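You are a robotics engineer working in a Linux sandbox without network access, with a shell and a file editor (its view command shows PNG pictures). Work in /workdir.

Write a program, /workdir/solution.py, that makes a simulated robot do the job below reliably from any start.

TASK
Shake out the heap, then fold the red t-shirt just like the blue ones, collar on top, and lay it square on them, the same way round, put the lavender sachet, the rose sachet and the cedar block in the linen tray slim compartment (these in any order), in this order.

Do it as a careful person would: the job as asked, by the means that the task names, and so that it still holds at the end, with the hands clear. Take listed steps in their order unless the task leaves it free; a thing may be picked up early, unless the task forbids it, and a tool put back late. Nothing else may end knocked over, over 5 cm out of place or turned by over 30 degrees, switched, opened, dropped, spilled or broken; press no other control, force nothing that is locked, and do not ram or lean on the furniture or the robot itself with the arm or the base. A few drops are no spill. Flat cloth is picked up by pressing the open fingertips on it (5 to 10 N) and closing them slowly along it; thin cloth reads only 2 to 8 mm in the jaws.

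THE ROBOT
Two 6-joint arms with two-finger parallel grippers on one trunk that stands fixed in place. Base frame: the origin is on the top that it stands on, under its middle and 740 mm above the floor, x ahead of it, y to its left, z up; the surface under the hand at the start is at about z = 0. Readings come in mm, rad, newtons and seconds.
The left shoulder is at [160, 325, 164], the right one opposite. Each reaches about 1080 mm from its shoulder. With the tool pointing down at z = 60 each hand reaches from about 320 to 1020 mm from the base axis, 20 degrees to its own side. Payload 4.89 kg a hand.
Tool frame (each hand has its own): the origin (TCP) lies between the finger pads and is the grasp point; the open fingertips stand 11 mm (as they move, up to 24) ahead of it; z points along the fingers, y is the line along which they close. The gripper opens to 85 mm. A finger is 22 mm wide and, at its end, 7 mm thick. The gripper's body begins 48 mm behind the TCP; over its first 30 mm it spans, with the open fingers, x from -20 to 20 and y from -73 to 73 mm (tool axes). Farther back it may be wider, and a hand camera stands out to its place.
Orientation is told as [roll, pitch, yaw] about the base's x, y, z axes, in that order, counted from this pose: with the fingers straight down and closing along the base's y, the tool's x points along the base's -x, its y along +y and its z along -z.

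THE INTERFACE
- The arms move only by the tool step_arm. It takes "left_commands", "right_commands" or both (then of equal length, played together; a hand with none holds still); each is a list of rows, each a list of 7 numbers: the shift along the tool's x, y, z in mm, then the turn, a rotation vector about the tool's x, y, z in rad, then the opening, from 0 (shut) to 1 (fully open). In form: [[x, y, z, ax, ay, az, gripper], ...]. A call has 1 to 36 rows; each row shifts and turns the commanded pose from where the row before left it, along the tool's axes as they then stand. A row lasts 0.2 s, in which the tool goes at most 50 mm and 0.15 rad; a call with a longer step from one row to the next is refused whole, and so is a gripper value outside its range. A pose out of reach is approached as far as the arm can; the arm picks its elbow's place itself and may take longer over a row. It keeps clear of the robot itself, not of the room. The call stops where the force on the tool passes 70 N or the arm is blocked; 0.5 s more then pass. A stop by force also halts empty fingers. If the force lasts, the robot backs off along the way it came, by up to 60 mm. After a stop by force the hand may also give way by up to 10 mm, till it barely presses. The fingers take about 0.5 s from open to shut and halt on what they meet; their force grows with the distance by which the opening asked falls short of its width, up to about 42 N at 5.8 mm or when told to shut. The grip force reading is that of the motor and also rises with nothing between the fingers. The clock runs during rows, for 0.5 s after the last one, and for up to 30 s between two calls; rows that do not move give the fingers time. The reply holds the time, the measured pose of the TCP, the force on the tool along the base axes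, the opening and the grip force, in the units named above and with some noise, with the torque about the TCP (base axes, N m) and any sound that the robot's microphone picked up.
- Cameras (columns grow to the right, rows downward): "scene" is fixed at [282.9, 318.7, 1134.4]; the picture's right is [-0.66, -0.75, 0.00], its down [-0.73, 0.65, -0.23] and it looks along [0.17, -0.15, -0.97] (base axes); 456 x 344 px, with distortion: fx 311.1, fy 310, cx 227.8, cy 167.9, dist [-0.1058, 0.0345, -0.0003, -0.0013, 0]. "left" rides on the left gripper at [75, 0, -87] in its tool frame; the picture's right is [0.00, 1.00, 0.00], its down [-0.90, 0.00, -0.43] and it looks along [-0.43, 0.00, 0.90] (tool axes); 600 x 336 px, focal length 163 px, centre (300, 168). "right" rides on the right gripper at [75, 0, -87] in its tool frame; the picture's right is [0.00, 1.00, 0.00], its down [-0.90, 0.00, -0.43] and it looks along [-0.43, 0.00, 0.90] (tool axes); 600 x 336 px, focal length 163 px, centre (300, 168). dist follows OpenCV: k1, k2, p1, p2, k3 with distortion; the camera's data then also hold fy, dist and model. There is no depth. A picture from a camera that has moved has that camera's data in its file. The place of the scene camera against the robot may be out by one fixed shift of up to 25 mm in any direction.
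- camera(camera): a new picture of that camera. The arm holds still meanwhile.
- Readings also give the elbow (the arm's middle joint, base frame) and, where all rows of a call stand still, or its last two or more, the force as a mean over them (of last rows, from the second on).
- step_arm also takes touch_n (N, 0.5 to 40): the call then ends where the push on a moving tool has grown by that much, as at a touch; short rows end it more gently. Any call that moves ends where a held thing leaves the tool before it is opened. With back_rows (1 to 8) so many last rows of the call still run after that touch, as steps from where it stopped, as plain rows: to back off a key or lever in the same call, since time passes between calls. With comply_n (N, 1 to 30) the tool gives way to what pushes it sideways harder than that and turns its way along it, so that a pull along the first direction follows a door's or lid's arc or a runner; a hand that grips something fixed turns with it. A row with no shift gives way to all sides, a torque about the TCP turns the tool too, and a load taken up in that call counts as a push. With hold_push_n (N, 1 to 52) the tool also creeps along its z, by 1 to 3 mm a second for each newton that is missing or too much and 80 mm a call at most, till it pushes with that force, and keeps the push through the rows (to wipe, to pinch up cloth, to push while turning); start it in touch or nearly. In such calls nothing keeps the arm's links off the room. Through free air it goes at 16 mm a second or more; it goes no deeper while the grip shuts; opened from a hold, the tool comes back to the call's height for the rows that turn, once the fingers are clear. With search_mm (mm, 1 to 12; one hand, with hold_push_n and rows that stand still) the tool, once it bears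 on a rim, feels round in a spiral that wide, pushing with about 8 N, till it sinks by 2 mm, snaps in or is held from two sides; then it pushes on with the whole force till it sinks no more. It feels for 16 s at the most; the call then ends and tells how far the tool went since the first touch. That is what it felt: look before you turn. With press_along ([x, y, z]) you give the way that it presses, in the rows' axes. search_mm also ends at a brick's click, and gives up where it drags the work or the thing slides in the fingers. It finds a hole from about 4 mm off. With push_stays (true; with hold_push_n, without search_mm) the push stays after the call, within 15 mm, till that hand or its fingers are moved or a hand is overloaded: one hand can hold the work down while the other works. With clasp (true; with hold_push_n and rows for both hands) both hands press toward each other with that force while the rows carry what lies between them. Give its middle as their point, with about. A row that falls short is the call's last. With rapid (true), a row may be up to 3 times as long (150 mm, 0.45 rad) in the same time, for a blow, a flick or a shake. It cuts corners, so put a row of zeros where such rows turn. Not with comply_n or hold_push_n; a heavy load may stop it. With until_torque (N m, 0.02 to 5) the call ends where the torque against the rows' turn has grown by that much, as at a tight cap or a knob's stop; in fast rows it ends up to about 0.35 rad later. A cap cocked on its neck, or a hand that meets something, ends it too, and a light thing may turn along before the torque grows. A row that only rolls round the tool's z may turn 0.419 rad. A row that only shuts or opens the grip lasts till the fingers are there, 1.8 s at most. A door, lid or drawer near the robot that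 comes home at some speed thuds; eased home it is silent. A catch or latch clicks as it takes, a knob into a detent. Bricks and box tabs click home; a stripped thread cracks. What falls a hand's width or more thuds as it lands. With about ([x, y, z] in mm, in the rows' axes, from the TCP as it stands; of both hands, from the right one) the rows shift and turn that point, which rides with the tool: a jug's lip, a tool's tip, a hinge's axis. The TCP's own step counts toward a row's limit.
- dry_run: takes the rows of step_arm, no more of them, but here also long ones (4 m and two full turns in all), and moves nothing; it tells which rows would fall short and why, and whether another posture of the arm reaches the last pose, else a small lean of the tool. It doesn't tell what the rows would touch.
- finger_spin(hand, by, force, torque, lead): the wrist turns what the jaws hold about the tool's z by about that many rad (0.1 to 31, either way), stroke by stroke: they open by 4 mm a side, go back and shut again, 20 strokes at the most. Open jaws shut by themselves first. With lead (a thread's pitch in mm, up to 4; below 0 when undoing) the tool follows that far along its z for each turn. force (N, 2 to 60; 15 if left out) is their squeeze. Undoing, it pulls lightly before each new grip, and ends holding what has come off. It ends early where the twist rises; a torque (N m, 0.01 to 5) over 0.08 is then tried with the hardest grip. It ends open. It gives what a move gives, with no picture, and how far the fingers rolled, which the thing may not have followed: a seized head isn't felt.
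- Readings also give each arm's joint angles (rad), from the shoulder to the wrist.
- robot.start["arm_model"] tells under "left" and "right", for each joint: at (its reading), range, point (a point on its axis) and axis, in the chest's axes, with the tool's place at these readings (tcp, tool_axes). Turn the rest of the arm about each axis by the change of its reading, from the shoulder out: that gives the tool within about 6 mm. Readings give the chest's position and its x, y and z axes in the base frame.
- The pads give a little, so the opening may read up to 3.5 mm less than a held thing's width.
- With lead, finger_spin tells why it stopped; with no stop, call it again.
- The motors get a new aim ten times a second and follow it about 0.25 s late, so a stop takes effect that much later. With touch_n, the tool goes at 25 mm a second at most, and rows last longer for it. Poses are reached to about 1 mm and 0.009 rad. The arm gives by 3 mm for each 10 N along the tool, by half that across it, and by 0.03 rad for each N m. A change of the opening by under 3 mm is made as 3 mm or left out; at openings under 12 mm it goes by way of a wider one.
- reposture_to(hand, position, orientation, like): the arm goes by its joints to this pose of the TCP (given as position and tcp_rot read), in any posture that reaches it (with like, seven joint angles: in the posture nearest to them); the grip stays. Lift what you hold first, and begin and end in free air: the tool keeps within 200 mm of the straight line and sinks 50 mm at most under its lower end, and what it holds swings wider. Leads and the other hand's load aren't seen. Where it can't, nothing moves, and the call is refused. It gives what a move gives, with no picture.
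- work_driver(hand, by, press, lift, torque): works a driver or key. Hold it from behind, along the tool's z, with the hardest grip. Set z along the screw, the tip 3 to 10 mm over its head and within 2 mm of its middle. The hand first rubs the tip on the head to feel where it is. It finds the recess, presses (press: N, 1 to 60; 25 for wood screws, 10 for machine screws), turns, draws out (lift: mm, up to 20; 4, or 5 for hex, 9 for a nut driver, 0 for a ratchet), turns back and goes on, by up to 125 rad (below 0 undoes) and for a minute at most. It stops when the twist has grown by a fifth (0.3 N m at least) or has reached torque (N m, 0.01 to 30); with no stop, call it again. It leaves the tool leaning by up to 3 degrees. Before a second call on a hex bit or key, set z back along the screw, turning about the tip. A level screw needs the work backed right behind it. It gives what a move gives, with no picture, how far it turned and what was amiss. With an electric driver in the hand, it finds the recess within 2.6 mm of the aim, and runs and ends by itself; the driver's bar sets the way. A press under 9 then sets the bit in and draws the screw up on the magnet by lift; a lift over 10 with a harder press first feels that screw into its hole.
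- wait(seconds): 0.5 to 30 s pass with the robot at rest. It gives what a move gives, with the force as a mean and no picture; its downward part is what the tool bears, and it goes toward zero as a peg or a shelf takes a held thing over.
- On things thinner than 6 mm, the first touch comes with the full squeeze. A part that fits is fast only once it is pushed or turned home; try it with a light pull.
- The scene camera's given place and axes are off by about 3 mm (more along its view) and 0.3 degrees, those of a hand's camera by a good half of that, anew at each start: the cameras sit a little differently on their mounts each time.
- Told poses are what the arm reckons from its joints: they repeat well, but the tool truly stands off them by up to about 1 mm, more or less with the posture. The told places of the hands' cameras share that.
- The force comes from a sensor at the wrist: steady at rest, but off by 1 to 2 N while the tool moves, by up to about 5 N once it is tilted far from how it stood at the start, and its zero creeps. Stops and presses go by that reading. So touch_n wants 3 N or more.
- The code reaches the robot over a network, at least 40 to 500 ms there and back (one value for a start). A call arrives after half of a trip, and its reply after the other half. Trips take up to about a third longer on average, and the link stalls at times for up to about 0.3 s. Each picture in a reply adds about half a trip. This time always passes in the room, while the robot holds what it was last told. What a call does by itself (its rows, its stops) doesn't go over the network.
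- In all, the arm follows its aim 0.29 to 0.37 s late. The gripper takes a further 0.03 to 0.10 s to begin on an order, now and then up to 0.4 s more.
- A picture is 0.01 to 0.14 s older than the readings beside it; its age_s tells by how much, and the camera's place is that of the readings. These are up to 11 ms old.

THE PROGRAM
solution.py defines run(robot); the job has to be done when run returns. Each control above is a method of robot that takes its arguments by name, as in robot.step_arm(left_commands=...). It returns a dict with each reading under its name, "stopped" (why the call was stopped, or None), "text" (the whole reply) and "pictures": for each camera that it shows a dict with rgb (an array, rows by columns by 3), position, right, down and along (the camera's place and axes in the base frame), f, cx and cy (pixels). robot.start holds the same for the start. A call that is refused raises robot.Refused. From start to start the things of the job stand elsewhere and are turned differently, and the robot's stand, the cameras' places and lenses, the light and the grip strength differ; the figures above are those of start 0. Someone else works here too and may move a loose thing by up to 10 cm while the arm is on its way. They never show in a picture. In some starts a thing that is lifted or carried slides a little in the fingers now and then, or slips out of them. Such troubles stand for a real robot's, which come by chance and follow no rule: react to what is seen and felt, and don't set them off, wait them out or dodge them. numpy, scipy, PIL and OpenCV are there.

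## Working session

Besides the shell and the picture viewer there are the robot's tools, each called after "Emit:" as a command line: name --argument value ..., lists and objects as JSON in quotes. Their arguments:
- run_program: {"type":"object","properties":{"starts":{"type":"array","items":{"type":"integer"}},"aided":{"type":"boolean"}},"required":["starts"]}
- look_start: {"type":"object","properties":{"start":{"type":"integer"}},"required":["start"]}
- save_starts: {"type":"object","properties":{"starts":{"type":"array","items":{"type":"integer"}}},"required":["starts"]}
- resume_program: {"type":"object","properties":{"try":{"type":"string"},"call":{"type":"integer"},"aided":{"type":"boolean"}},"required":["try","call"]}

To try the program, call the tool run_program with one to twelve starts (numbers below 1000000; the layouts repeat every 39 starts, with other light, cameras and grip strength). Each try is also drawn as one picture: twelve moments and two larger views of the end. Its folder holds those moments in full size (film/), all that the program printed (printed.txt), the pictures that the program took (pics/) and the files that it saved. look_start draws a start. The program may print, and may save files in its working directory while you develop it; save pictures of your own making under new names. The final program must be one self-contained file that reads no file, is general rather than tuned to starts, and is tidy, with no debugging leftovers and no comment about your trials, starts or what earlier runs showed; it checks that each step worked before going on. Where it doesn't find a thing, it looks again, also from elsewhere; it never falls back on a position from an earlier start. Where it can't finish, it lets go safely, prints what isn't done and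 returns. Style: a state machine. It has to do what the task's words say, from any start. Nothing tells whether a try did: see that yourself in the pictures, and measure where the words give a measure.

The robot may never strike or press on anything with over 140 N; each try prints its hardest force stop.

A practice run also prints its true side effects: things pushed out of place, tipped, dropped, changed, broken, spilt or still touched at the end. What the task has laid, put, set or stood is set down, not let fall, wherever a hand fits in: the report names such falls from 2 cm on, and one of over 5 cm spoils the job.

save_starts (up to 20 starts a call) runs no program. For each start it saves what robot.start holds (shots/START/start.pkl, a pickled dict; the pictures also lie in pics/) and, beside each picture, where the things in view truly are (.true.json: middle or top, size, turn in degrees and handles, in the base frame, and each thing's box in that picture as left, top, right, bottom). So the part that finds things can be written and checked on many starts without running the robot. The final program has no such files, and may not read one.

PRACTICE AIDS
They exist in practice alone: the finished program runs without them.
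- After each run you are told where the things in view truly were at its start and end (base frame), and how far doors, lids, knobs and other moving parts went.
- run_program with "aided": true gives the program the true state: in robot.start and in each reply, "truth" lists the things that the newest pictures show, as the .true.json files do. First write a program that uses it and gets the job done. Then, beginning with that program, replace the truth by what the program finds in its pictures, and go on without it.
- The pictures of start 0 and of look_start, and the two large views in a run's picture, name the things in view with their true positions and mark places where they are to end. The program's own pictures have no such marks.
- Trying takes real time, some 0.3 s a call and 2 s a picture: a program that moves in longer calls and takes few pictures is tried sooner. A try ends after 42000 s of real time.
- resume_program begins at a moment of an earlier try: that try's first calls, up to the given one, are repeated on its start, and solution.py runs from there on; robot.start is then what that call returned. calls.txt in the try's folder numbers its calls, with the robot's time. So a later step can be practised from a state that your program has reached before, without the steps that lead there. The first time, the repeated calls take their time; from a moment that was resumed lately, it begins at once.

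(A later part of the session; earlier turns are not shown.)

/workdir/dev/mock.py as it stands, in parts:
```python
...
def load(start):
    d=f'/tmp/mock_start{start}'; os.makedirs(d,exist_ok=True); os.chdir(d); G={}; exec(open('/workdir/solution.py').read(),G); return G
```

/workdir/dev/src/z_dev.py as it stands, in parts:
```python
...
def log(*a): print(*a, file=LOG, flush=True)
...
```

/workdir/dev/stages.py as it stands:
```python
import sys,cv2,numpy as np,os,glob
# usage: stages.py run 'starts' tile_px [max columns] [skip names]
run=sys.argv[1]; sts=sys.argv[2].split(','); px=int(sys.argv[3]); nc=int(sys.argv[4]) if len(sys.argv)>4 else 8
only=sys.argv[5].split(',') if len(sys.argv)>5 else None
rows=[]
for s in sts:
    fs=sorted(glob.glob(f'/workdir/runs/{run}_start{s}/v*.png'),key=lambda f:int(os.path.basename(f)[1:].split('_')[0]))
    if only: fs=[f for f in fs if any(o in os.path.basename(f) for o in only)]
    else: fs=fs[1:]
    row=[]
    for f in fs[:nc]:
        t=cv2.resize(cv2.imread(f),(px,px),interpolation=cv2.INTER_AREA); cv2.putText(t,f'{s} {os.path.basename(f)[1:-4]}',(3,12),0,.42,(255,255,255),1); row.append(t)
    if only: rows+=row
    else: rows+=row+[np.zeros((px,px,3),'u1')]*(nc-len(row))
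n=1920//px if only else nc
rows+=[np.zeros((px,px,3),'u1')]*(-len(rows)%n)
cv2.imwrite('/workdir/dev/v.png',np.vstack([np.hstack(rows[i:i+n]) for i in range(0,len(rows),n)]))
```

View /workdir/dev/v.png

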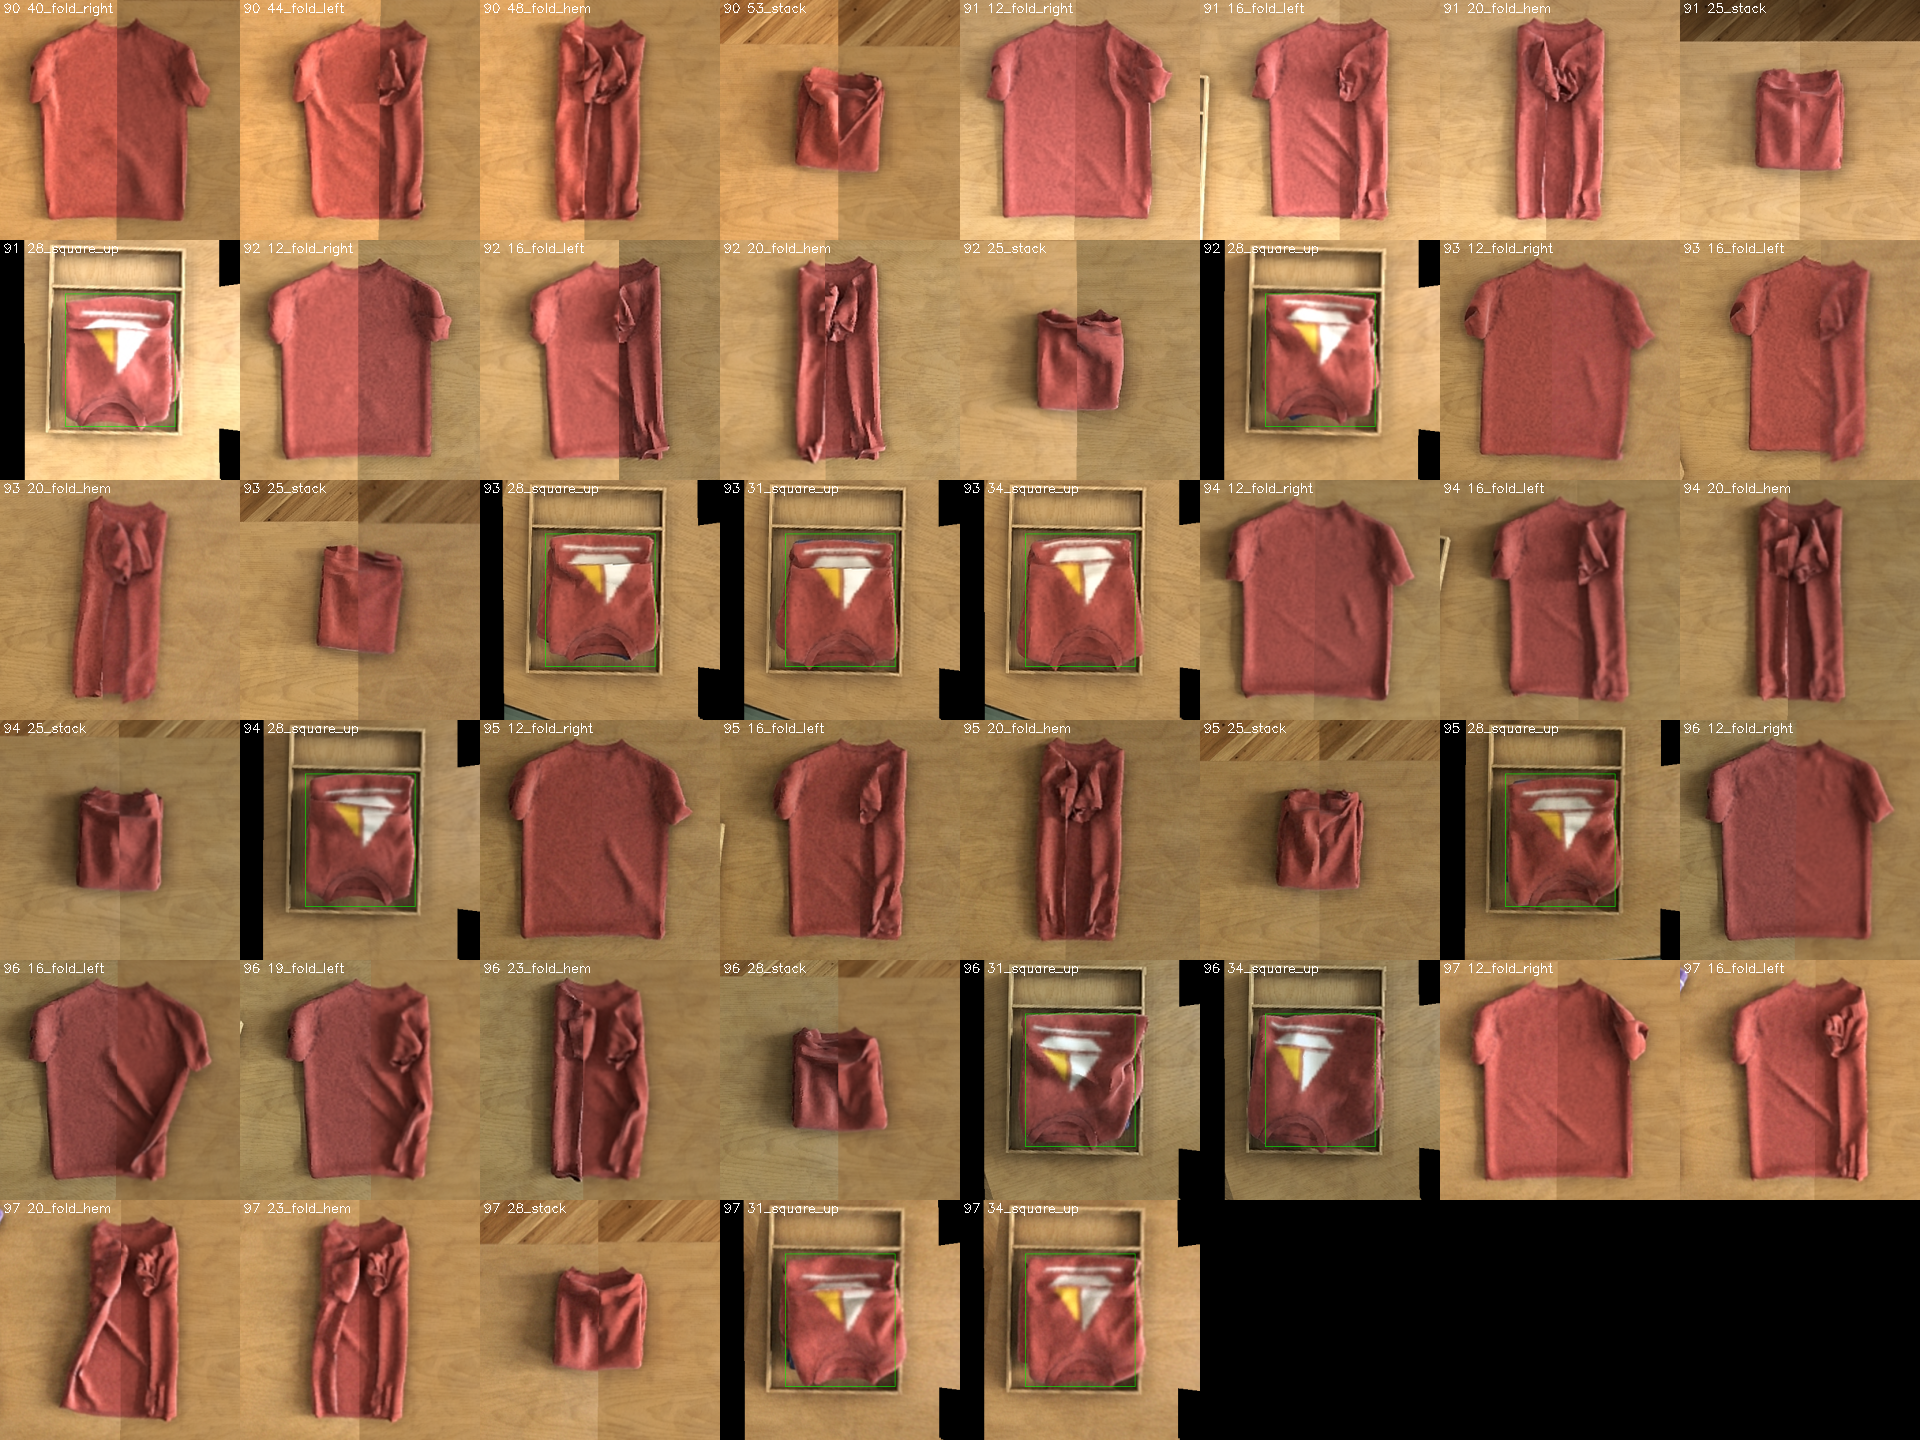

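```bash
cd /workdir; for s in 90 91 92 93 94 95 96 97 98 99 100 101; do echo "$s $(grep -m1 hold_push runs/012_start$s/log.txt | cut -c1-130)"; done; echo; grep -A1 -E "hold_push" runs/012_start90/log.txt | grep -v '^--' | head -18 | cut -c1-140; echo; grep -h NOTOK runs/012_start{98,99,101}/log.txt | grep -v touch_n | cut -c1-260 | awk '{k=substr($0,15,60)} !(k in a){a[k];print}' | head
```

```text
90   t15.7 R126 n7 hold_push_n l[307,174,37] F[0,0,0] w0.0 g16.8 r[379,-41,3] F[-1,1,6] w2.2 g15.2  
91   t19.2 R288 n7 hold_push_n l[263,72,2] F[1,0,6] w1.9 g36.9 r[334,-143,2] F[-2,1,9] w1.9 g27.8  
92   t15.6 R123 n7 hold_push_n l[344,258,2] F[1,0,6] w2.2 g18.1 r[520,115,3] F[-1,-2,6] w2.2 g18.1  
93   t16.1 R124 n7 hold_push_n l[231,-37,2] F[1,-1,8] w1.6 g39.3 r[413,-163,3] F[-1,0,6] w2.0 g38.8  
94   t28.3 R362 n7 hold_push_n l[351,86,3] F[1,0,7] w2.3 g38.9 r[479,-98,2] F[1,1,7] w2.0 g38.5  
95   t25.1 R398 n7 hold_push_n l[287,16,3] F[1,-1,7] w4.4 g3.1 r[425,-159,3] F[0,1,7] w2.5 g21.8  
96   t13.7 R105 n7 hold_push_n l[267,8,2] F[1,-1,7] w2.4 g23.0 r[373,-191,2] F[-3,-1,10] w2.9 g20.3  
97   t13.3 R102 n7 hold_push_n l[200,59,2] F[1,-1,8] w2.3 g26.8 r[293,-147,3] F[-1,2,6] w2.0 g25.6  
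98   t16.2 R136 n7 hold_push_n l[384,11,2] F[-1,-1,6] w2.3 g39.0 r[537,-154,3] F[-1,1,7] w2.0 g39.2  
99   t18.5 R250 n7 hold_push_n l[329,83,1] F[0,-1,8] w1.6 g36.7 r[395,-135,3] F[-2,2,8] w1.9 g35.9  
100   t15.2 R161 n7 hold_push_n l[236,-14,3] F[1,0,6] w2.3 g24.2 r[349,-211,3] F[0,1,6] w2.3 g24.3  
101   t21.6 R295 n7 hold_push_n l[433,134,3] F[1,-1,6] w5.7 g2.6 r[606,-9,2] F[-1,1,6] w2.3 g21.2  

  t15.7 R126 n7 hold_push_n l[307,174,37] F[0,0,0] w0.0 g16.8 r[379,-41,3] F[-1,1,6] w2.2 g15.2  
       oc[[413,46,1],[340,54,1],[306,166,1],[374,-35,1]] n[257,98,5] 0.21 z109.0
  t32.2 R401 n7 hold_push_n l[310,168,39] F[0,0,0] w0.0 g17.1 r[372,-22,5] F[-1,2,7] w6.7 g14.6  
       oc[[413,46,2],[341,53,2],[307,165,1],[371,-23,2]] n[257,94,6] 0.2 z93.0
  t48.8 R706 n7 hold_push_n l[308,162,36] F[0,0,0] w0.0 g15.9 r[373,-13,8] F[-1,-2,6] w4.4 g20.6  
       oc[[414,49,2],[341,59,2],[306,167,1],[374,-28,1]] n[254,99,6] 0.2 z78.0
  t65.1 R1088 n7 hold_push_n l[284,170,38] F[1,0,0] w0.0 g16.9 r[404,-9,4] F[-1,2,7] w3.3 g19.3  
       oc[[412,59,2],[338,68,2],[305,170,1],[379,-28,1]] n[249,102,6] 0.21 z75.0
  t83.0 R1406 n7 hold_push_n l[284,164,34] F[0,0,0] w0.0 g16.7 r[394,-1,6] F[-1,0,6] w3.3 g15.3  
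       oc[[409,65,2],[336,70,2],[305,171,1],[377,-21,1]] n[247,105,6] 0.21 z72.0
  t105.1 R1868 n7 hold_push_n l[284,160,3] F[-1,0,7] w0.0 g17.1 r[372,-1,10] F[0,0,7] w4.4 g7.2  
       oc[[406,72,2],[333,72,2],[305,172,1],[373,-14,1]] n[242,106,6] 0.21 z68.0
  t127.0 R2323 n7 hold_push_n l[240,129,5] F[2,-2,6] w3.0 g21.4 r[395,7,5] F[-2,1,6] w3.0 g16.4  
       oc[[404,78,2],[329,78,2],[306,177,1],[369,-4,1]] n[230,118,2] 0.22 z65.0
  t163.7 R3390 n7 hold_push_n l[728,49,2] F[-2,-2,8] w2.2 g15.6 r[574,-198,3] F[1,-1,6] w7.0 g1.6  
       oc[[643,-285,2],[605,-153,2],[727,50,5],[708,-347,12]] n[571,-158,11] 0.44 z39.0
  t198.1 R4068 n7 hold_push_n l[436,-9,4] F[1,-2,7] w8.1 g2.6 r[347,-215,2] F[2,0,8] w7.0 g3.4  
       oc[[340,-228,2],[433,-12,7],[760,5,17],[551,-358,13]] n[763,-253,4] 0.84 z26.0

  t128.5 R790 n27  l[380,-167,102] F[0,0,0] w29.2 g0.0 r[789,-367,99] F[-1,1,0] w30.4 g0.0 NOTOK left hand out of reach, approached as far as the arm can: row 26 (row 26: the arm would meet the other arm; short by 13.0 mm and 0
```

```bash
cd /workdir; python3 dev/stages.py 012 90,98,99,100,101 210 12 shake_out,spread,fold_right,turn
```

```text
(no output)
```

View /workdir/dev/v.png

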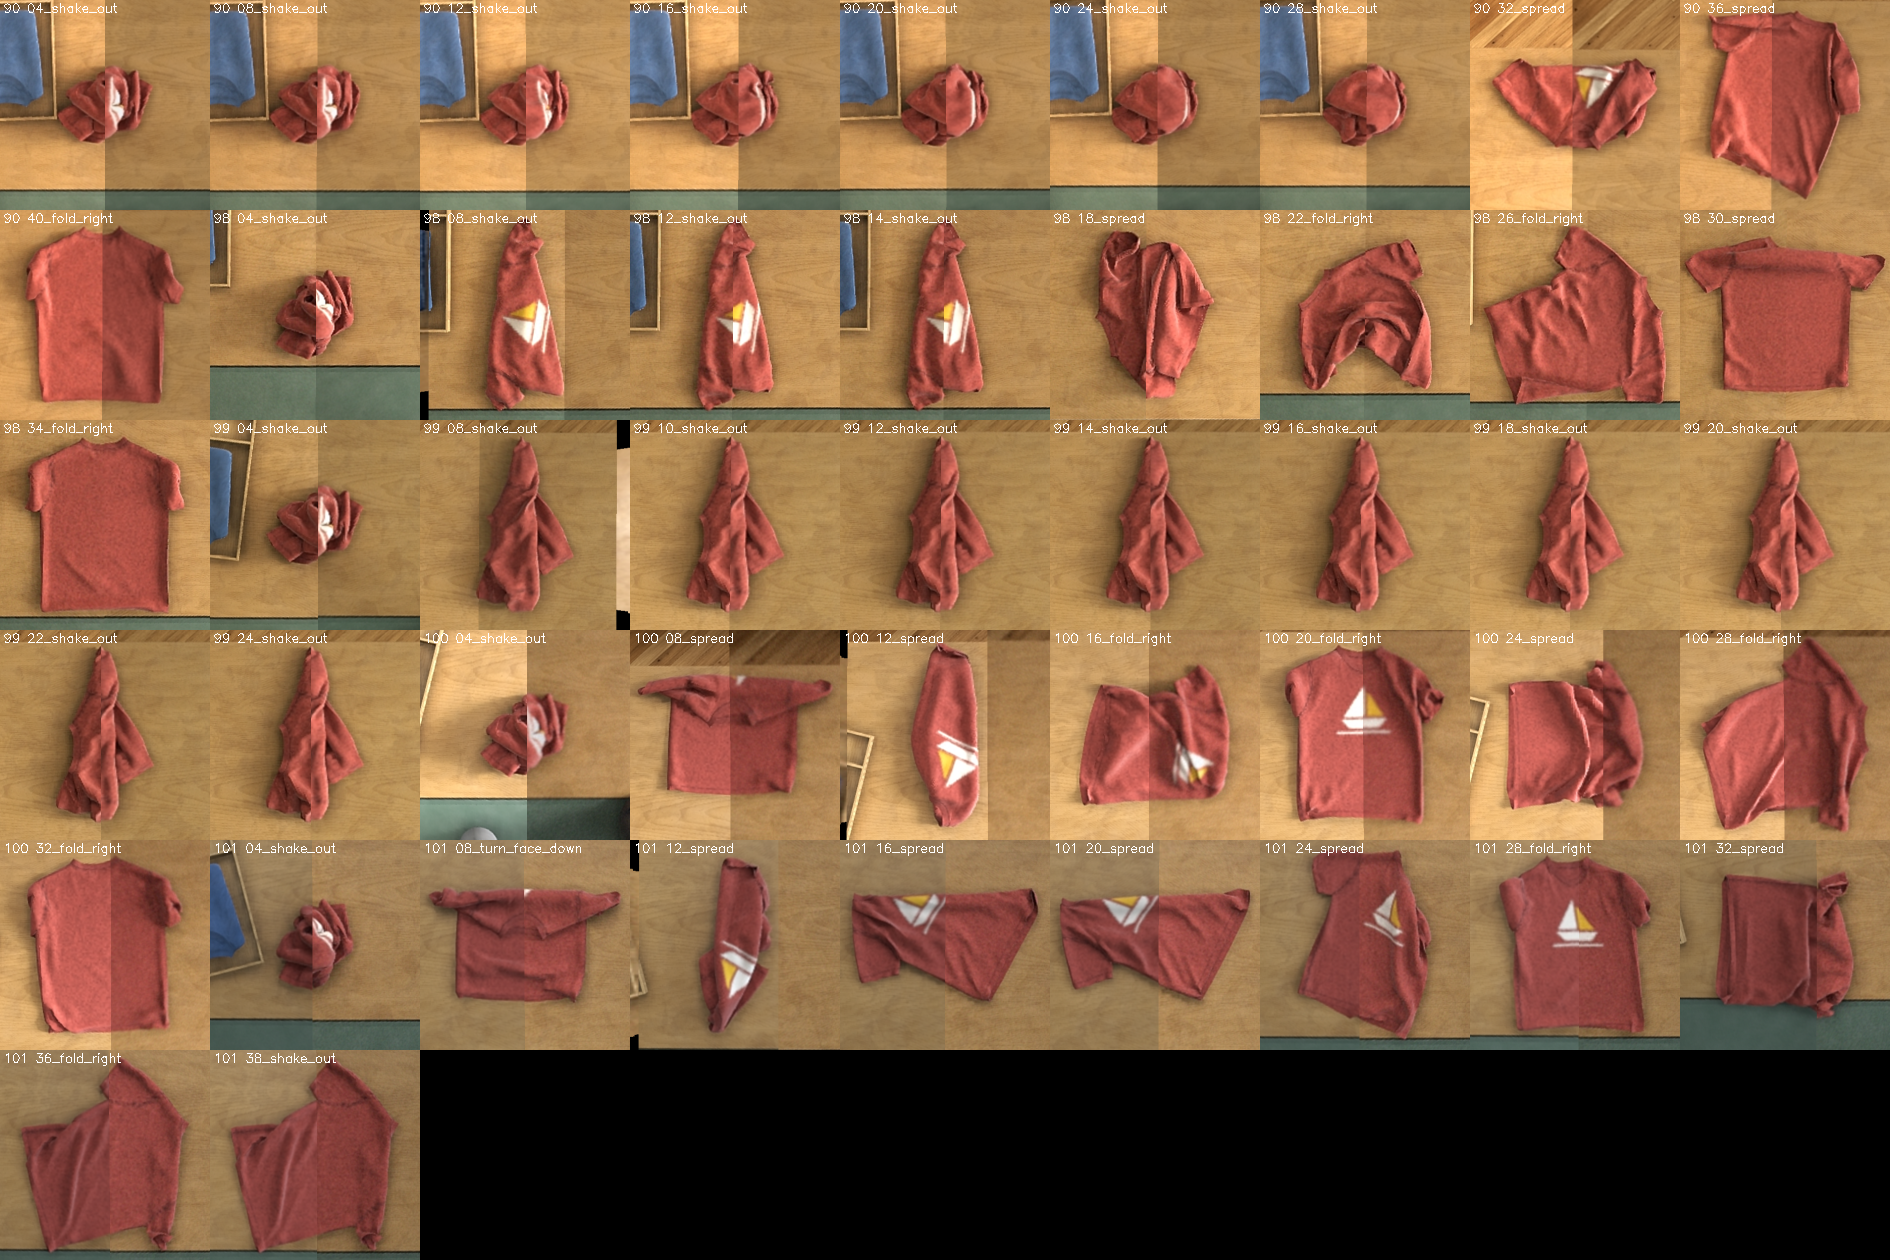

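```bash
cd /workdir; grep -v "^       oc\|pic" runs/012_start99/log.txt | sed -n 17,24p | cut -c1-330; echo; grep -v "^       oc\|pic\|differs" runs/012_start101/log.txt | sed -n 15,25p | cut -c1-230; echo; python3 - <<'E'
import glob,re
n=0;weak=[]
for f in sorted(glob.glob('runs/01[12]_*/log.txt')):
    L=open(f).read().split('\n');st=''
    for i,l in enumerate(L):
        if l.startswith('=='):st=l[3:]
        if 'hold_push' in l:
            for h,w,g in re.findall(r'([lr])\[[^\]]*\] F\[[^\]]*\] w([\d.]+) g([\d.]+)',l):
                n+=1
                if float(g)<9 or float(w)<1:
                    j=i+1
                    while j<len(L) and not L[j].startswith('=='): j+=1
                    lost=any('left the tool' in x for x in L[i:j]); weak.append(f"{f[14:17]} {st[:7]} {h} w{w} g{g}{' LOST' if lost else ''}")
print(n);print('; '.join(weak))
import json,numpy as np
out=[]
for s in range(39):
    T=json.load(open(f'shots/{s}/pics/000_scene.true.json'))['things'];t=[q for q in T if q['name']=='linen tray'];r=[q for q in T if q['name']=='red t-shirt']
    if not t or not r: continue
    a=np.radians(t[0]['yaw']-90);d=np.array(r[0]['own_corners'][2][:2])-t[0]['centre'][:2];u,v=d@[np.cos(a),np.sin(a)],d@[-np.sin(a),np.cos(a)]
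    out.append((round(np.hypot(max(0,abs(u)-180),max(0,abs(v)-130))),s))
print(sorted(out)[:12])
E
```

```text
  t29.3 R483 n18  l[789,-56,6] F[0,0,0] w0.0 g29.7 r[792,-275,10] F[-1,0,1] w1.9 g35.8  
  t30.4 R509 n1  l[790,-56,8] F[0,0,0] w37.9 g0.2 r[792,-275,11] F[0,0,0] w37.9 g0.1  
  t31.8 R515 n3  l[789,-55,130] F[0,0,0] w37.9 g0.0 r[793,-276,131] F[0,0,0] w37.9 g0.0  
== shake_out
  t34.9 R522 n12  l[571,-55,321] F[0,0,0] w85.2 g0.1 r[570,-274,320] F[-1,0,-1] w85.2 g0.0  
  t41.3 R540 n28  l[382,-189,99] F[0,0,0] w29.2 g0.2 r[790,-270,98] F[0,0,-1] w29.2 g0.1  left hand out of reach, approached as far as the arm can: row 27 (row 27: the arm would meet the other arm; short by 17.0 mm and 0
!! setback the hands did not get above the shirt
  t42.5 R544 n1  l[382,-189,100] F[0,0,0] w37.9 g0.0 r[790,-269,99] F[0,0,-1] w37.9 g0.0  

== turn_face_down
  t42.8 R764 n12  l[570,-30,342] F[0,0,0] w84.8 g0.1 r[571,-251,341] F[0,0,0] w84.8 g0.1  
   open_hem ang -2.0 o[507,-122] tips[[273,32],[274,-58]] sides[[-155,151],[-164,152],[-165,154]] len 278
  t48.9 R784 n24  l[529,5,99] F[0,0,1] w34.1 g0.1 r[525,-251,100] F[0,0,0] w34.1 g0.1  
  t50.7 R802 n3  l[529,3,9] F[0,0,1] w34.1 g0.1 r[525,-253,9] F[0,0,0] w34.1 g0.1  
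  t58.7 R1150 n7 hold_push_n l[530,3,3] F[0,0,7] w6.0 g5.5 r[526,-253,3] F[-1,0,8] w7.3 g4.5  
  t61.9 R1232 n12  l[360,-14,474] F[0,0,-1] w3.6 g20.9 r[359,-267,474] F[0,0,0] w6.5 g3.2  
  t63.8 R1272 n1 touch_n l[361,7,476] F[0,0,0] w3.6 g21.1 r[360,-288,476] F[0,0,0] w0.0 g16.6 NOTOK stopped in row 1 (right hand): the held thing left the tool; the commanded pose is now the measured one
!! setback the shirt slipped out of the fingers
!! setback the shirt slipped out of the fingers
  t68.0 R1371 n17  l[789,-31,9] F[-1,0,2] w3.6 g21.4 r[791,-250,8] F[0,0,0] w0.0 g17.3  

326
78/ spread r w8.8 g3.8; 78/ fold_he l w8.8 g3.7; 78/ fold_he r w8.1 g2.8; 80/ shake_o r w7.1 g4.8; 80/ spread l w5.6 g5.3; 80/ spread r w6.4 g3.6; 80/ fold_ri r w3.6 g4.1; 80/ fold_he l w6.9 g4.7; 81/ spread r w8.5 g3.0; 81/ fold_le l w8.5 g3.2; 82/ shake_o r w5.2 g7.4; 82/ spread r w6.0 g3.9; 82/ fold_ri l w5.6 g6.0; 82/ fold_he l w0.0 g12.2; 83/ shake_o r w7.1 g4.5 LOST; 88/ shake_o l w6.8 g3.6; 88/ fold_ri l w5.5 g3.8; 89/ shake_o r w5.1 g4.3; 89/ spread l w6.3 g3.3; 89/ fold_ri l w5.1 g4.0; 100 spread l w6.4 g5.0; 100 spread r w7.2 g3.4; 100 spread l w8.1 g2.1; 100 spread l w6.0 g3.4; 100 turn_fa l w5.6 g3.5; 100 spread r w6.8 g2.7; 100 spread l w6.4 g2.7; 101 shake_o l w5.7 g2.6; 101 turn_fa l w6.0 g5.5 LOST; 101 turn_fa r w7.3 g4.5 LOST; 101 shake_o l w4.4 g3.3; 101 shake_o r w5.2 g5.1; 101 shake_o l w4.4 g3.8; 101 shake_o l w6.0 g2.2; 101 spread l w6.8 g4.0; 101 turn_fa l w5.7 g3.2; 101 turn_fa r w6.5 g1.9; 101 spread l w6.8 g4.8; 101 spread r w6.5 g2.9; 101 shake_o l w4.4 g2.0; 101 shake_o r w5.2 g4.2; 90/ shake_o l w0.0 g16.8; 90/ shake_o l w0.0 g17.1; 90/ shake_o l w0.0 g15.9; 90/ shake_o l w0.0 g16.9; 90/ shake_o l w0.0 g16.7; 90/ shake_o l w0.0 g17.1; 90/ shake_o r w4.4 g7.2; 90/ shake_o r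 w7.0 g1.6; 90/ spread l w8.1 g2.6; 90/ spread r w7.0 g3.4; 90/ fold_ri l w7.8 g2.4; 90/ fold_ri r w8.1 g2.5; 90/ fold_le l w8.1 g2.2; 90/ fold_le r w8.9 g2.1; 90/ fold_he l w7.8 g3.6; 91/ fold_ri r w9.0 g4.4; 92/ spread l w8.5 g3.8; 92/ fold_he l w8.9 g2.4; 92/ fold_he r w8.5 g4.7; 93/ spread l w6.8 g4.3; 93/ fold_ri l w5.6 g5.6; 94/ spread l w5.9 g4.3; 94/ spread r w5.6 g5.1; 94/ fold_ri r w5.3 g5.1; 94/ fold_le l w3.6 g4.9; 95/ shake_o l w4.4 g3.1; 95/ fold_ri l w7.2 g2.9; 95/ fold_ri r w6.8 g2.8; 95/ fold_le l w8.0 g3.4; 95/ fold_le r w5.5 g3.2; 95/ fold_he l w8.0 g2.7; 95/ fold_he r w7.2 g3.3; 96/ spread l w7.7 g2.2; 96/ fold_le l w8.4 g3.3; 96/ fold_he l w6.7 g3.0; 96/ shake_o l w0.0 g16.8; 96/ shake_o r w0.0 g18.8; 96/ shake_o l w0.0 g18.9; 96/ shake_o l w0.0 g18.4; 96/ shake_o r w0.0 g18.1; 96/ shake_o l w0.0 g18.4; 96/ shake_o r w0.0 g18.7; 96/ shake_o l w0.0 g17.8; 96/ shake_o r w1.9 g3.9; 97/ spread l w7.0 g2.3; 97/ spread r w5.5 g4.4; 97/ fold_he l w8.2 g3.5; 97/ fold_he r w6.6 g3.4; 97/ shake_o l w0.0 g21.7; 97/ shake_o r w0.0 g19.8; 97/ shake_o r w0.0 g21.6; 97/ shake_o l w0.0 g21.9; 97/ shake_o r w3.1 g8.1; 97/ shake_o l w0.0 g20.5; 97/ shake_o r w0.0 g19.0; 98/ shake_o r w0.0 g18.9; 98/ spread r w5.6 g4.8; 98/ spread l w5.9 g5.3
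[(18, 12), (40, 36), (51, 13), (62, 5), (65, 29), (67, 23), (78, 21), (80, 2), (88, 7), (92, 37), (95, 27), (102, 28)]
```

```bash
cd /workdir; ls; wc -l dev/src/*.py; cat dev/mk.sh; cat dev/src/a_base.py
```

```text
__pycache__
dev
pics
runs
shots
solution.py
start0
  340 dev/src/a_base.py
  183 dev/src/b_see.py
  112 dev/src/c_shirt.py
  463 dev/src/d_job.py
   48 dev/src/x_r3.py
   30 dev/src/x_r4.py
   11 dev/src/x_stow.py
   82 dev/src/z_dev.py
 1269 total
#!/bin/bash
# mk.sh [variant files...] : dev build ; mk.sh final : plain build
cd /workdir/dev/src
if [ "$1" = final ]; then cat a_base.py b_see.py c_shirt.py d_job.py > /workdir/solution.py
else cat a_base.py b_see.py c_shirt.py d_job.py z_dev.py "$@" > /workdir/solution.py; fi
"""Shake out a t-shirt, fold it, stack it on the folded ones and stow the scented things.

Lengths are in mm and angles in rad, in the robot's base frame unless a Frame is named.
"""
from collections import Counter, namedtuple
from enum import Enum, auto

import cv2
import numpy as np
from scipy.spatial.transform import Rotation

# The robot.
LEFT, RIGHT = HANDS = ("left", "right")
SIDE = {LEFT: 1, RIGHT: -1}
SHOULDER_AXIS = {LEFT: np.array([60.0, 420.0, 164.0]), RIGHT: np.array([60.0, -420.0, 164.0])}
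ARM_LENGTH, ARM_OFFSET, WRIST_LINK, TOOL_LENGTH = 817.0, 134.0, 100.0, 242.0
BODY_RADIUS = 280.0             # a low wrist has to stay this far from its shoulder's axis
FINGERS_DOWN = np.diag([-1.0, 1.0, -1.0])
OPEN = 85.0
CAMERA_OFFSET = 75.0
GRIPPER_IN_PICTURE = np.array([
    (217, 183), (251, 183), (251, 222), (243, 266), (357, 266), (351, 218), (351, 183),
    (384, 183), (418, 234), (474, 234), (578, 336), (27, 336), (131, 234), (186, 234)])

# The things.
SHIRT_WIDTH, SHIRT_LENGTH, COLLAR_WIDTH = 318.0, 420.0, 102.0
PILE_HEIGHT = 48.0
PILE_FRINGE = np.array([9.0, 3.0, 3.0, 3.0])    # its rounded edges reach this far past its outline
TRAY_LENGTH, TRAY_WIDTH, RIM_HEIGHT, TRAY_FLOOR = 360.0, 260.0, 22.0, 6.0
SLOT_LENGTH, SLOT_WIDTH, WALL = 240.0, 66.0, 8.0
PILE_TO_SLOT = 171.0
Kind = namedtuple("Kind", "length width tint berth")
SMALL_THINGS = {    # tint: magenta and warmth against the table; berth: place along the slot
    "lavender sachet": Kind(54.0, 44.0, (0.18, -0.27), -71.0),
    "rose sachet": Kind(54.0, 44.0, (0.12, -0.09), 71.0),
    "cedar block": Kind(48.0, 30.0, (0.10, 0.04), 0.0),
}
THING_HEIGHT = 20.0
GRIP_ROOM, GRIP_HEIGHT, CARRY_RISE = 9.0, 4.0, 34.0

# Handling the cloth.
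Pinch = namedtuple("Pinch", "opening inset push")       # inset: from the edge to the TCP
TIP_PINCH = Pinch(30.0, 9.0, 7.0)
EDGE_PINCH = Pinch(34.0, 13.0, 7.0)
PACKET_PINCH = Pinch(48.0, 19.0, 9.0)
HOVER = 100.0
STROKE = 45.0                   # the opened fingers stroke this far to flatten the pinched pleat
LANE_START, LANE_HALF_WIDTH = 360.0, 280.0
HANG = ((0, 476, 0),)           # courses: place along the lane, height and lean of the fingertips
SHAKE = tuple((swing, 476, 0) for swing in (0, 60, -40, 60, -40))
LAY_AWAY = ((-40, 466, 0), (365, 46, 0), (400, 8, 0))
LAY_TOWARD = ((455, 450, 1.0), (455, 430, 1.0), (35, 40, 0.2), (0, 8, 0))
LAY_ACROSS = ((-30, 410, 0), (0, 250, 0), (170, 46, 0), (205, 8, 0))
FOLD_WIDTH, FOLD_LENGTH = 182.0, 212.0
FOLD_ALLOWANCE = 14.0           # a pinch draws the cloth outward and a crease takes some up
FOLD_SPRING = 13.0              # a pinched fold springs out this far when it is let go
SLEEVE_BIAS = 0.4               # how much a sleeve is taken toward the shoulder


# ---------------------------------------------------------------- geometry

def heading(angle):
    return np.array([np.cos(angle), np.sin(angle)])


def bearing(vector):
    return float(np.arctan2(vector[1], vector[0]))


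def distance(a, b):
    return float(np.linalg.norm(np.subtract(a, b)))


def nearest_turn(angle, near, period=np.pi):
    """The angle, changed by whole periods, that lies nearest to another."""
    return (angle - near + period / 2) % period - period / 2 + near


class Frame:
    """A place and a heading on the table: u runs along the heading, v to its left."""

    def __init__(self, origin, angle=0.0):
        self.origin, self.angle = np.array(origin[:2], float), float(angle)
        self.along, self.across = heading(angle), heading(angle + np.pi / 2)

    def world(self, u, v):
        return self.origin + np.multiply.outer(u, self.along) + np.multiply.outer(v, self.across)

    def local(self, points):
        offset = np.asarray(points, float) - self.origin
        return offset @ self.along, offset @ self.across

    def moved(self, u=0.0, v=0.0, turn=0.0):
        return Frame(self.world(u, v), self.angle + turn)


class Outline:
    """The edge of a garment, measured in a frame."""

    def __init__(self, points, frame):
        self.points, self.frame = points, frame
        self.u, self.v = frame.local(points)
        self.length = self.u.max() - self.u.min()

    def sides(self, u):
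        """The right and the left edge at u."""
        return self._extent(self.v, np.abs(self.u - u))

    def reach(self, side, stations):
        """How far the left (1) or the right (-1) edge is from the middle at these stations."""
        return np.array([(side * self.sides(u)).max() for u in stations])

    def ends(self, v):
        """The near and the far edge at v."""
        return self._extent(self.u, np.abs(self.v - v))

    @staticmethod
    def _extent(values, gaps):
        band = values[gaps <= gaps.min() + 3]
        return np.array([band.min(), band.max()])

    def moved(self, u=0.0, v=0.0, turn=0.0):
        return Outline(self.points, self.frame.moved(u, v, turn))

    def aligned(self, stations, left_share=0.5):
        """The outline in a frame laid along its middle line (or one side) at these stations."""
        line = [self.sides(u) @ (1 - left_share, left_share) for u in stations]
        slope, offset = np.polyfit(stations, line, 1)
        return self.moved(0, offset, np.arctan(slope))

    def squared(self):
        """The outline of a folded garment in a frame at its middle, along its middle line."""
        stations = np.linspace(self.u.min() + 45, self.u.max() - 45, 12)
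        straight = self.aligned(stations)
        return straight.moved(straight.u.min() + straight.length / 2)

    def width(self):
        stations = np.linspace(self.u.min() + 45, self.u.max() - 45, 12)
        return float(np.percentile([np.ptp(self.sides(u)) for u in stations], 80))

    def tip(self, side):
        """The (u, v) of the farthest point to one side of the middle: a point of the collar."""
        band = np.abs(self.v - side * COLLAR_WIDTH / 2) < 34
        if not band.any():
            return np.zeros(2)
        farthest = band & (self.u > self.u[band].max() - 3)
        return np.array([self.u[band].max(), self.v[farthest].mean()])

    def collar(self):
        return (self.tip(1) + self.tip(-1)) / 2


# ---------------------------------------------------------------- the arms

Pose = namedtuple("Pose", "position rotation opening")


def finger_reach(opening):
    """How far the fingertips stand ahead of the TCP."""
    return float(np.interp(opening, [0, 34, 60, OPEN], [24, 23, 19, 11]))


def reach_to_spare(hand, pose):
    """By how much the arm could stretch beyond this pose."""
    tool = pose.rotation[:, 2]
    wrist = pose.position - TOOL_LENGTH * tool - SHOULDER_AXIS[hand]
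    plane = bearing(wrist) + SIDE[hand] * np.arcsin(min(1, ARM_OFFSET / np.hypot(*wrist[:2])))
    link = np.cross(tool, np.append(heading(plane + np.pi / 2), 0))
    forearm = wrist - WRIST_LINK * link / np.linalg.norm(link)
    return ARM_LENGTH - np.hypot(forearm[:2] @ heading(plane), forearm[2])


def leaning(place, height, yaw, opening, lean=0.0, toward=0.0):
    """The pose with the fingertips at a place, the fingers leaning toward a bearing."""
    tilt = Rotation.from_rotvec(lean * np.append(heading(toward - np.pi / 2), 0))
    rotation = (tilt * Rotation.from_euler("z", yaw)).as_matrix() @ FINGERS_DOWN
    tip = np.array([place[0], place[1], height])
    return Pose(tip - finger_reach(opening) * rotation[:, 2], rotation, opening)


def upright(hand, place, height, yaw, opening):
    """The pose with the fingertips at a place, leaning no more than the arm's reach demands."""
    outward = bearing(np.subtract(place, SHOULDER_AXIS[hand][:2]))
    for lean in np.arange(0, 1.0, 0.04):
        pose = leaning(place, height, yaw, opening, lean, outward)
        if reach_to_spare(hand, pose) > 8:
            break
    return pose


def turn_between(start, end):
    """The rotation vector from one orientation to another, by the way that the wrist can turn."""
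    turn = Rotation.from_matrix(start.T @ end).as_rotvec()
    halfway = start @ Rotation.from_rotvec(turn / 2).as_matrix()
    angle = np.linalg.norm(turn)
    return turn * (1 - 2 * np.pi / angle) if angle > 1.5 and halfway[0, 0] > 0.7 else turn


def shifted(pose, by, opening=None):
    return Pose(pose.position + by, pose.rotation, pose.opening if opening is None else opening)


def raised(poses, rise):
    return {hand: shifted(pose, [0, 0, rise]) for hand, pose in poses.items()}


def carried(pose, source, target):
    """The pose that brings what the hand holds from one frame on the table to another."""
    turn = Rotation.from_euler("z", target.angle - source.angle).as_matrix()
    place = target.world(*source.local(pose.position[:2]))
    return Pose(np.append(place, pose.position[2]), turn @ pose.rotation, pose.opening)


class Arms:
    """Moves the hands through poses and keeps the latest readings."""

    def __init__(self, robot):
        self.robot, self.reading = robot, robot.start
        self.opening = {hand: min(OPEN, self.width(hand)) for hand in HANDS}

    def pose(self, hand):
        turn = Rotation.from_euler("xyz", self.reading[hand + "_tcp_rot"]).as_matrix()
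        position = np.array(self.reading[hand + "_position"], float)
        return Pose(position, turn @ FINGERS_DOWN, self.opening[hand])

    def tip(self, hand):
        pose = self.pose(hand)
        return pose.position + finger_reach(self.width(hand)) * pose.rotation[:, 2]

    def yaw(self, hand):
        return bearing(self.pose(hand).rotation[:, 1]) - np.pi / 2

    def width(self, hand):
        return float(self.reading[hand + "_grip_width"])

    def pinching(self):
        return [hand for hand in HANDS if self.opening[hand] == 0]

    def holds_cloth(self):
        return self.pinching() and all(1 < self.width(hand) < 25 for hand in self.pinching())

    def holds_anything(self, hand):
        return self.width(hand) > 1 and self.reading[hand + "_grasp_force"] > 1.5

    def picture(self, hand):
        return self.robot.camera(camera=hand)["pictures"][hand]

    def play(self, rows, **options):
        """Run one call's rows. False if it was refused or stopped."""
        try:
            self.reading = self.robot.step_arm(
                **{hand + "_commands": rows[hand] for hand in rows}, **options)
        except self.robot.Refused:
            return False
        for hand in rows:
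            self.opening[hand] = rows[hand][-1][6] * OPEN
        return not self.reading["stopped"]

    def move(self, *waypoints, step=45.0, **options):
        """Go through waypoints, each a dict of poses by hand. True if the hands got there."""
        hands = [hand for hand in HANDS if any(hand in waypoint for waypoint in waypoints)]
        current = {hand: self.pose(hand) for hand in hands}
        path = []
        for waypoint in waypoints:
            target = {**current, **waypoint}
            path += self._between(current, target, step)
            current = target
        for first in range(0, len(path), 36):
            part = path[first:first + 36]
            rows = {hand: self._rows([self.pose(hand)] + [poses[hand] for poses in part])
                    for hand in hands}
            if not self.play(rows, **options):
                return False
            if any(distance(self.pose(hand).position, part[-1][hand].position) > 12
                   for hand in hands):
                return False
        return True

    @staticmethod
    def _between(start, end, step):
        turns = {hand: turn_between(start[hand].rotation, end[hand].rotation) for hand in start}
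        count = int(np.ceil(max(
            max(distance(start[hand].position, end[hand].position) / step,
                np.linalg.norm(turns[hand]) / 0.135, 1) for hand in start)))
        return [{hand: Pose(a.position + share * (end[hand].position - a.position),
                            a.rotation @ Rotation.from_rotvec(share * turns[hand]).as_matrix(),
                            a.opening + share * (end[hand].opening - a.opening))
                 for hand, a in start.items()}
                for share in np.arange(1, count + 1) / count]

    @staticmethod
    def _rows(poses):
        return [[*(a.rotation.T @ (b.position - a.position)).tolist(),
                 *Rotation.from_matrix(a.rotation.T @ b.rotation).as_rotvec().tolist(),
                 float(np.clip(b.opening / OPEN, 0, 1))] for a, b in zip(poses, poses[1:])]

    def travel(self, target):
        """Take both hands to poses, round a corner where one has to pass behind the other."""
        start = {hand: self.pose(hand) for hand in HANDS}

        def gap(poses):
            return poses[LEFT].position - poses[RIGHT].position

        staggered = [poses for poses in (start, target)
                     if gap(poses)[0] < -220 and gap(poses)[1] < 200]
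        if len(staggered) != 1:
            return self.move(target)
        abreast = target if staggered[0] is start else start
        corner = {hand: shifted(pose, [0, abreast[hand].position[1] - pose.position[1], 0])
                  for hand, pose in staggered[0].items()}
        return self.move(corner, target)

    def pinch(self, poses, push):
        """Press the fingertips on the cloth at these poses and close them along it."""
        if not self.move(raised(poses, 9)):
            return False
        shares = [1, 1, 1, 0.75, 0.5, 0.25, 0]
        self.play({hand: [[0] * 6 + [share * pose.opening / OPEN] for share in shares]
                   for hand, pose in poses.items()}, hold_push_n=push)
        return self.holds_cloth()

    def abreast(self, frame, course, span=None):
        """Waypoints along a frame with the hands side by side, their grips turned with them."""
        line = (self.tip(LEFT) - self.tip(RIGHT))[:2]
        turn = frame.angle + np.pi / 2 - bearing(line)
        span = span or np.linalg.norm(line)
        return [{hand: leaning(frame.world(u, side * span / 2), height, self.yaw(hand) + turn,
                               self.opening[hand], lean, frame.angle)
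                 for hand, side in SIDE.items()} for u, height, lean in course]

    def displaced(self, by, opening):
        """The poses of the pinching hands with the fingertips moved by so much."""
        tips = {hand: self.tip(hand) + by for hand in self.pinching()}
        return {hand: upright(hand, tip[:2], tip[2], self.yaw(hand), opening)
                for hand, tip in tips.items()}

    def let_go(self, stroke=(0.0, 0.0)):
        """Open low over the cloth, stroke along it and rise."""
        return self.move(*[self.displaced(np.append(np.multiply(stroke, share), rise), 38.0)
                           for share, rise in ((0, 3), (0, 5), (0.5, 5), (1, 6), (1, 80))])
```

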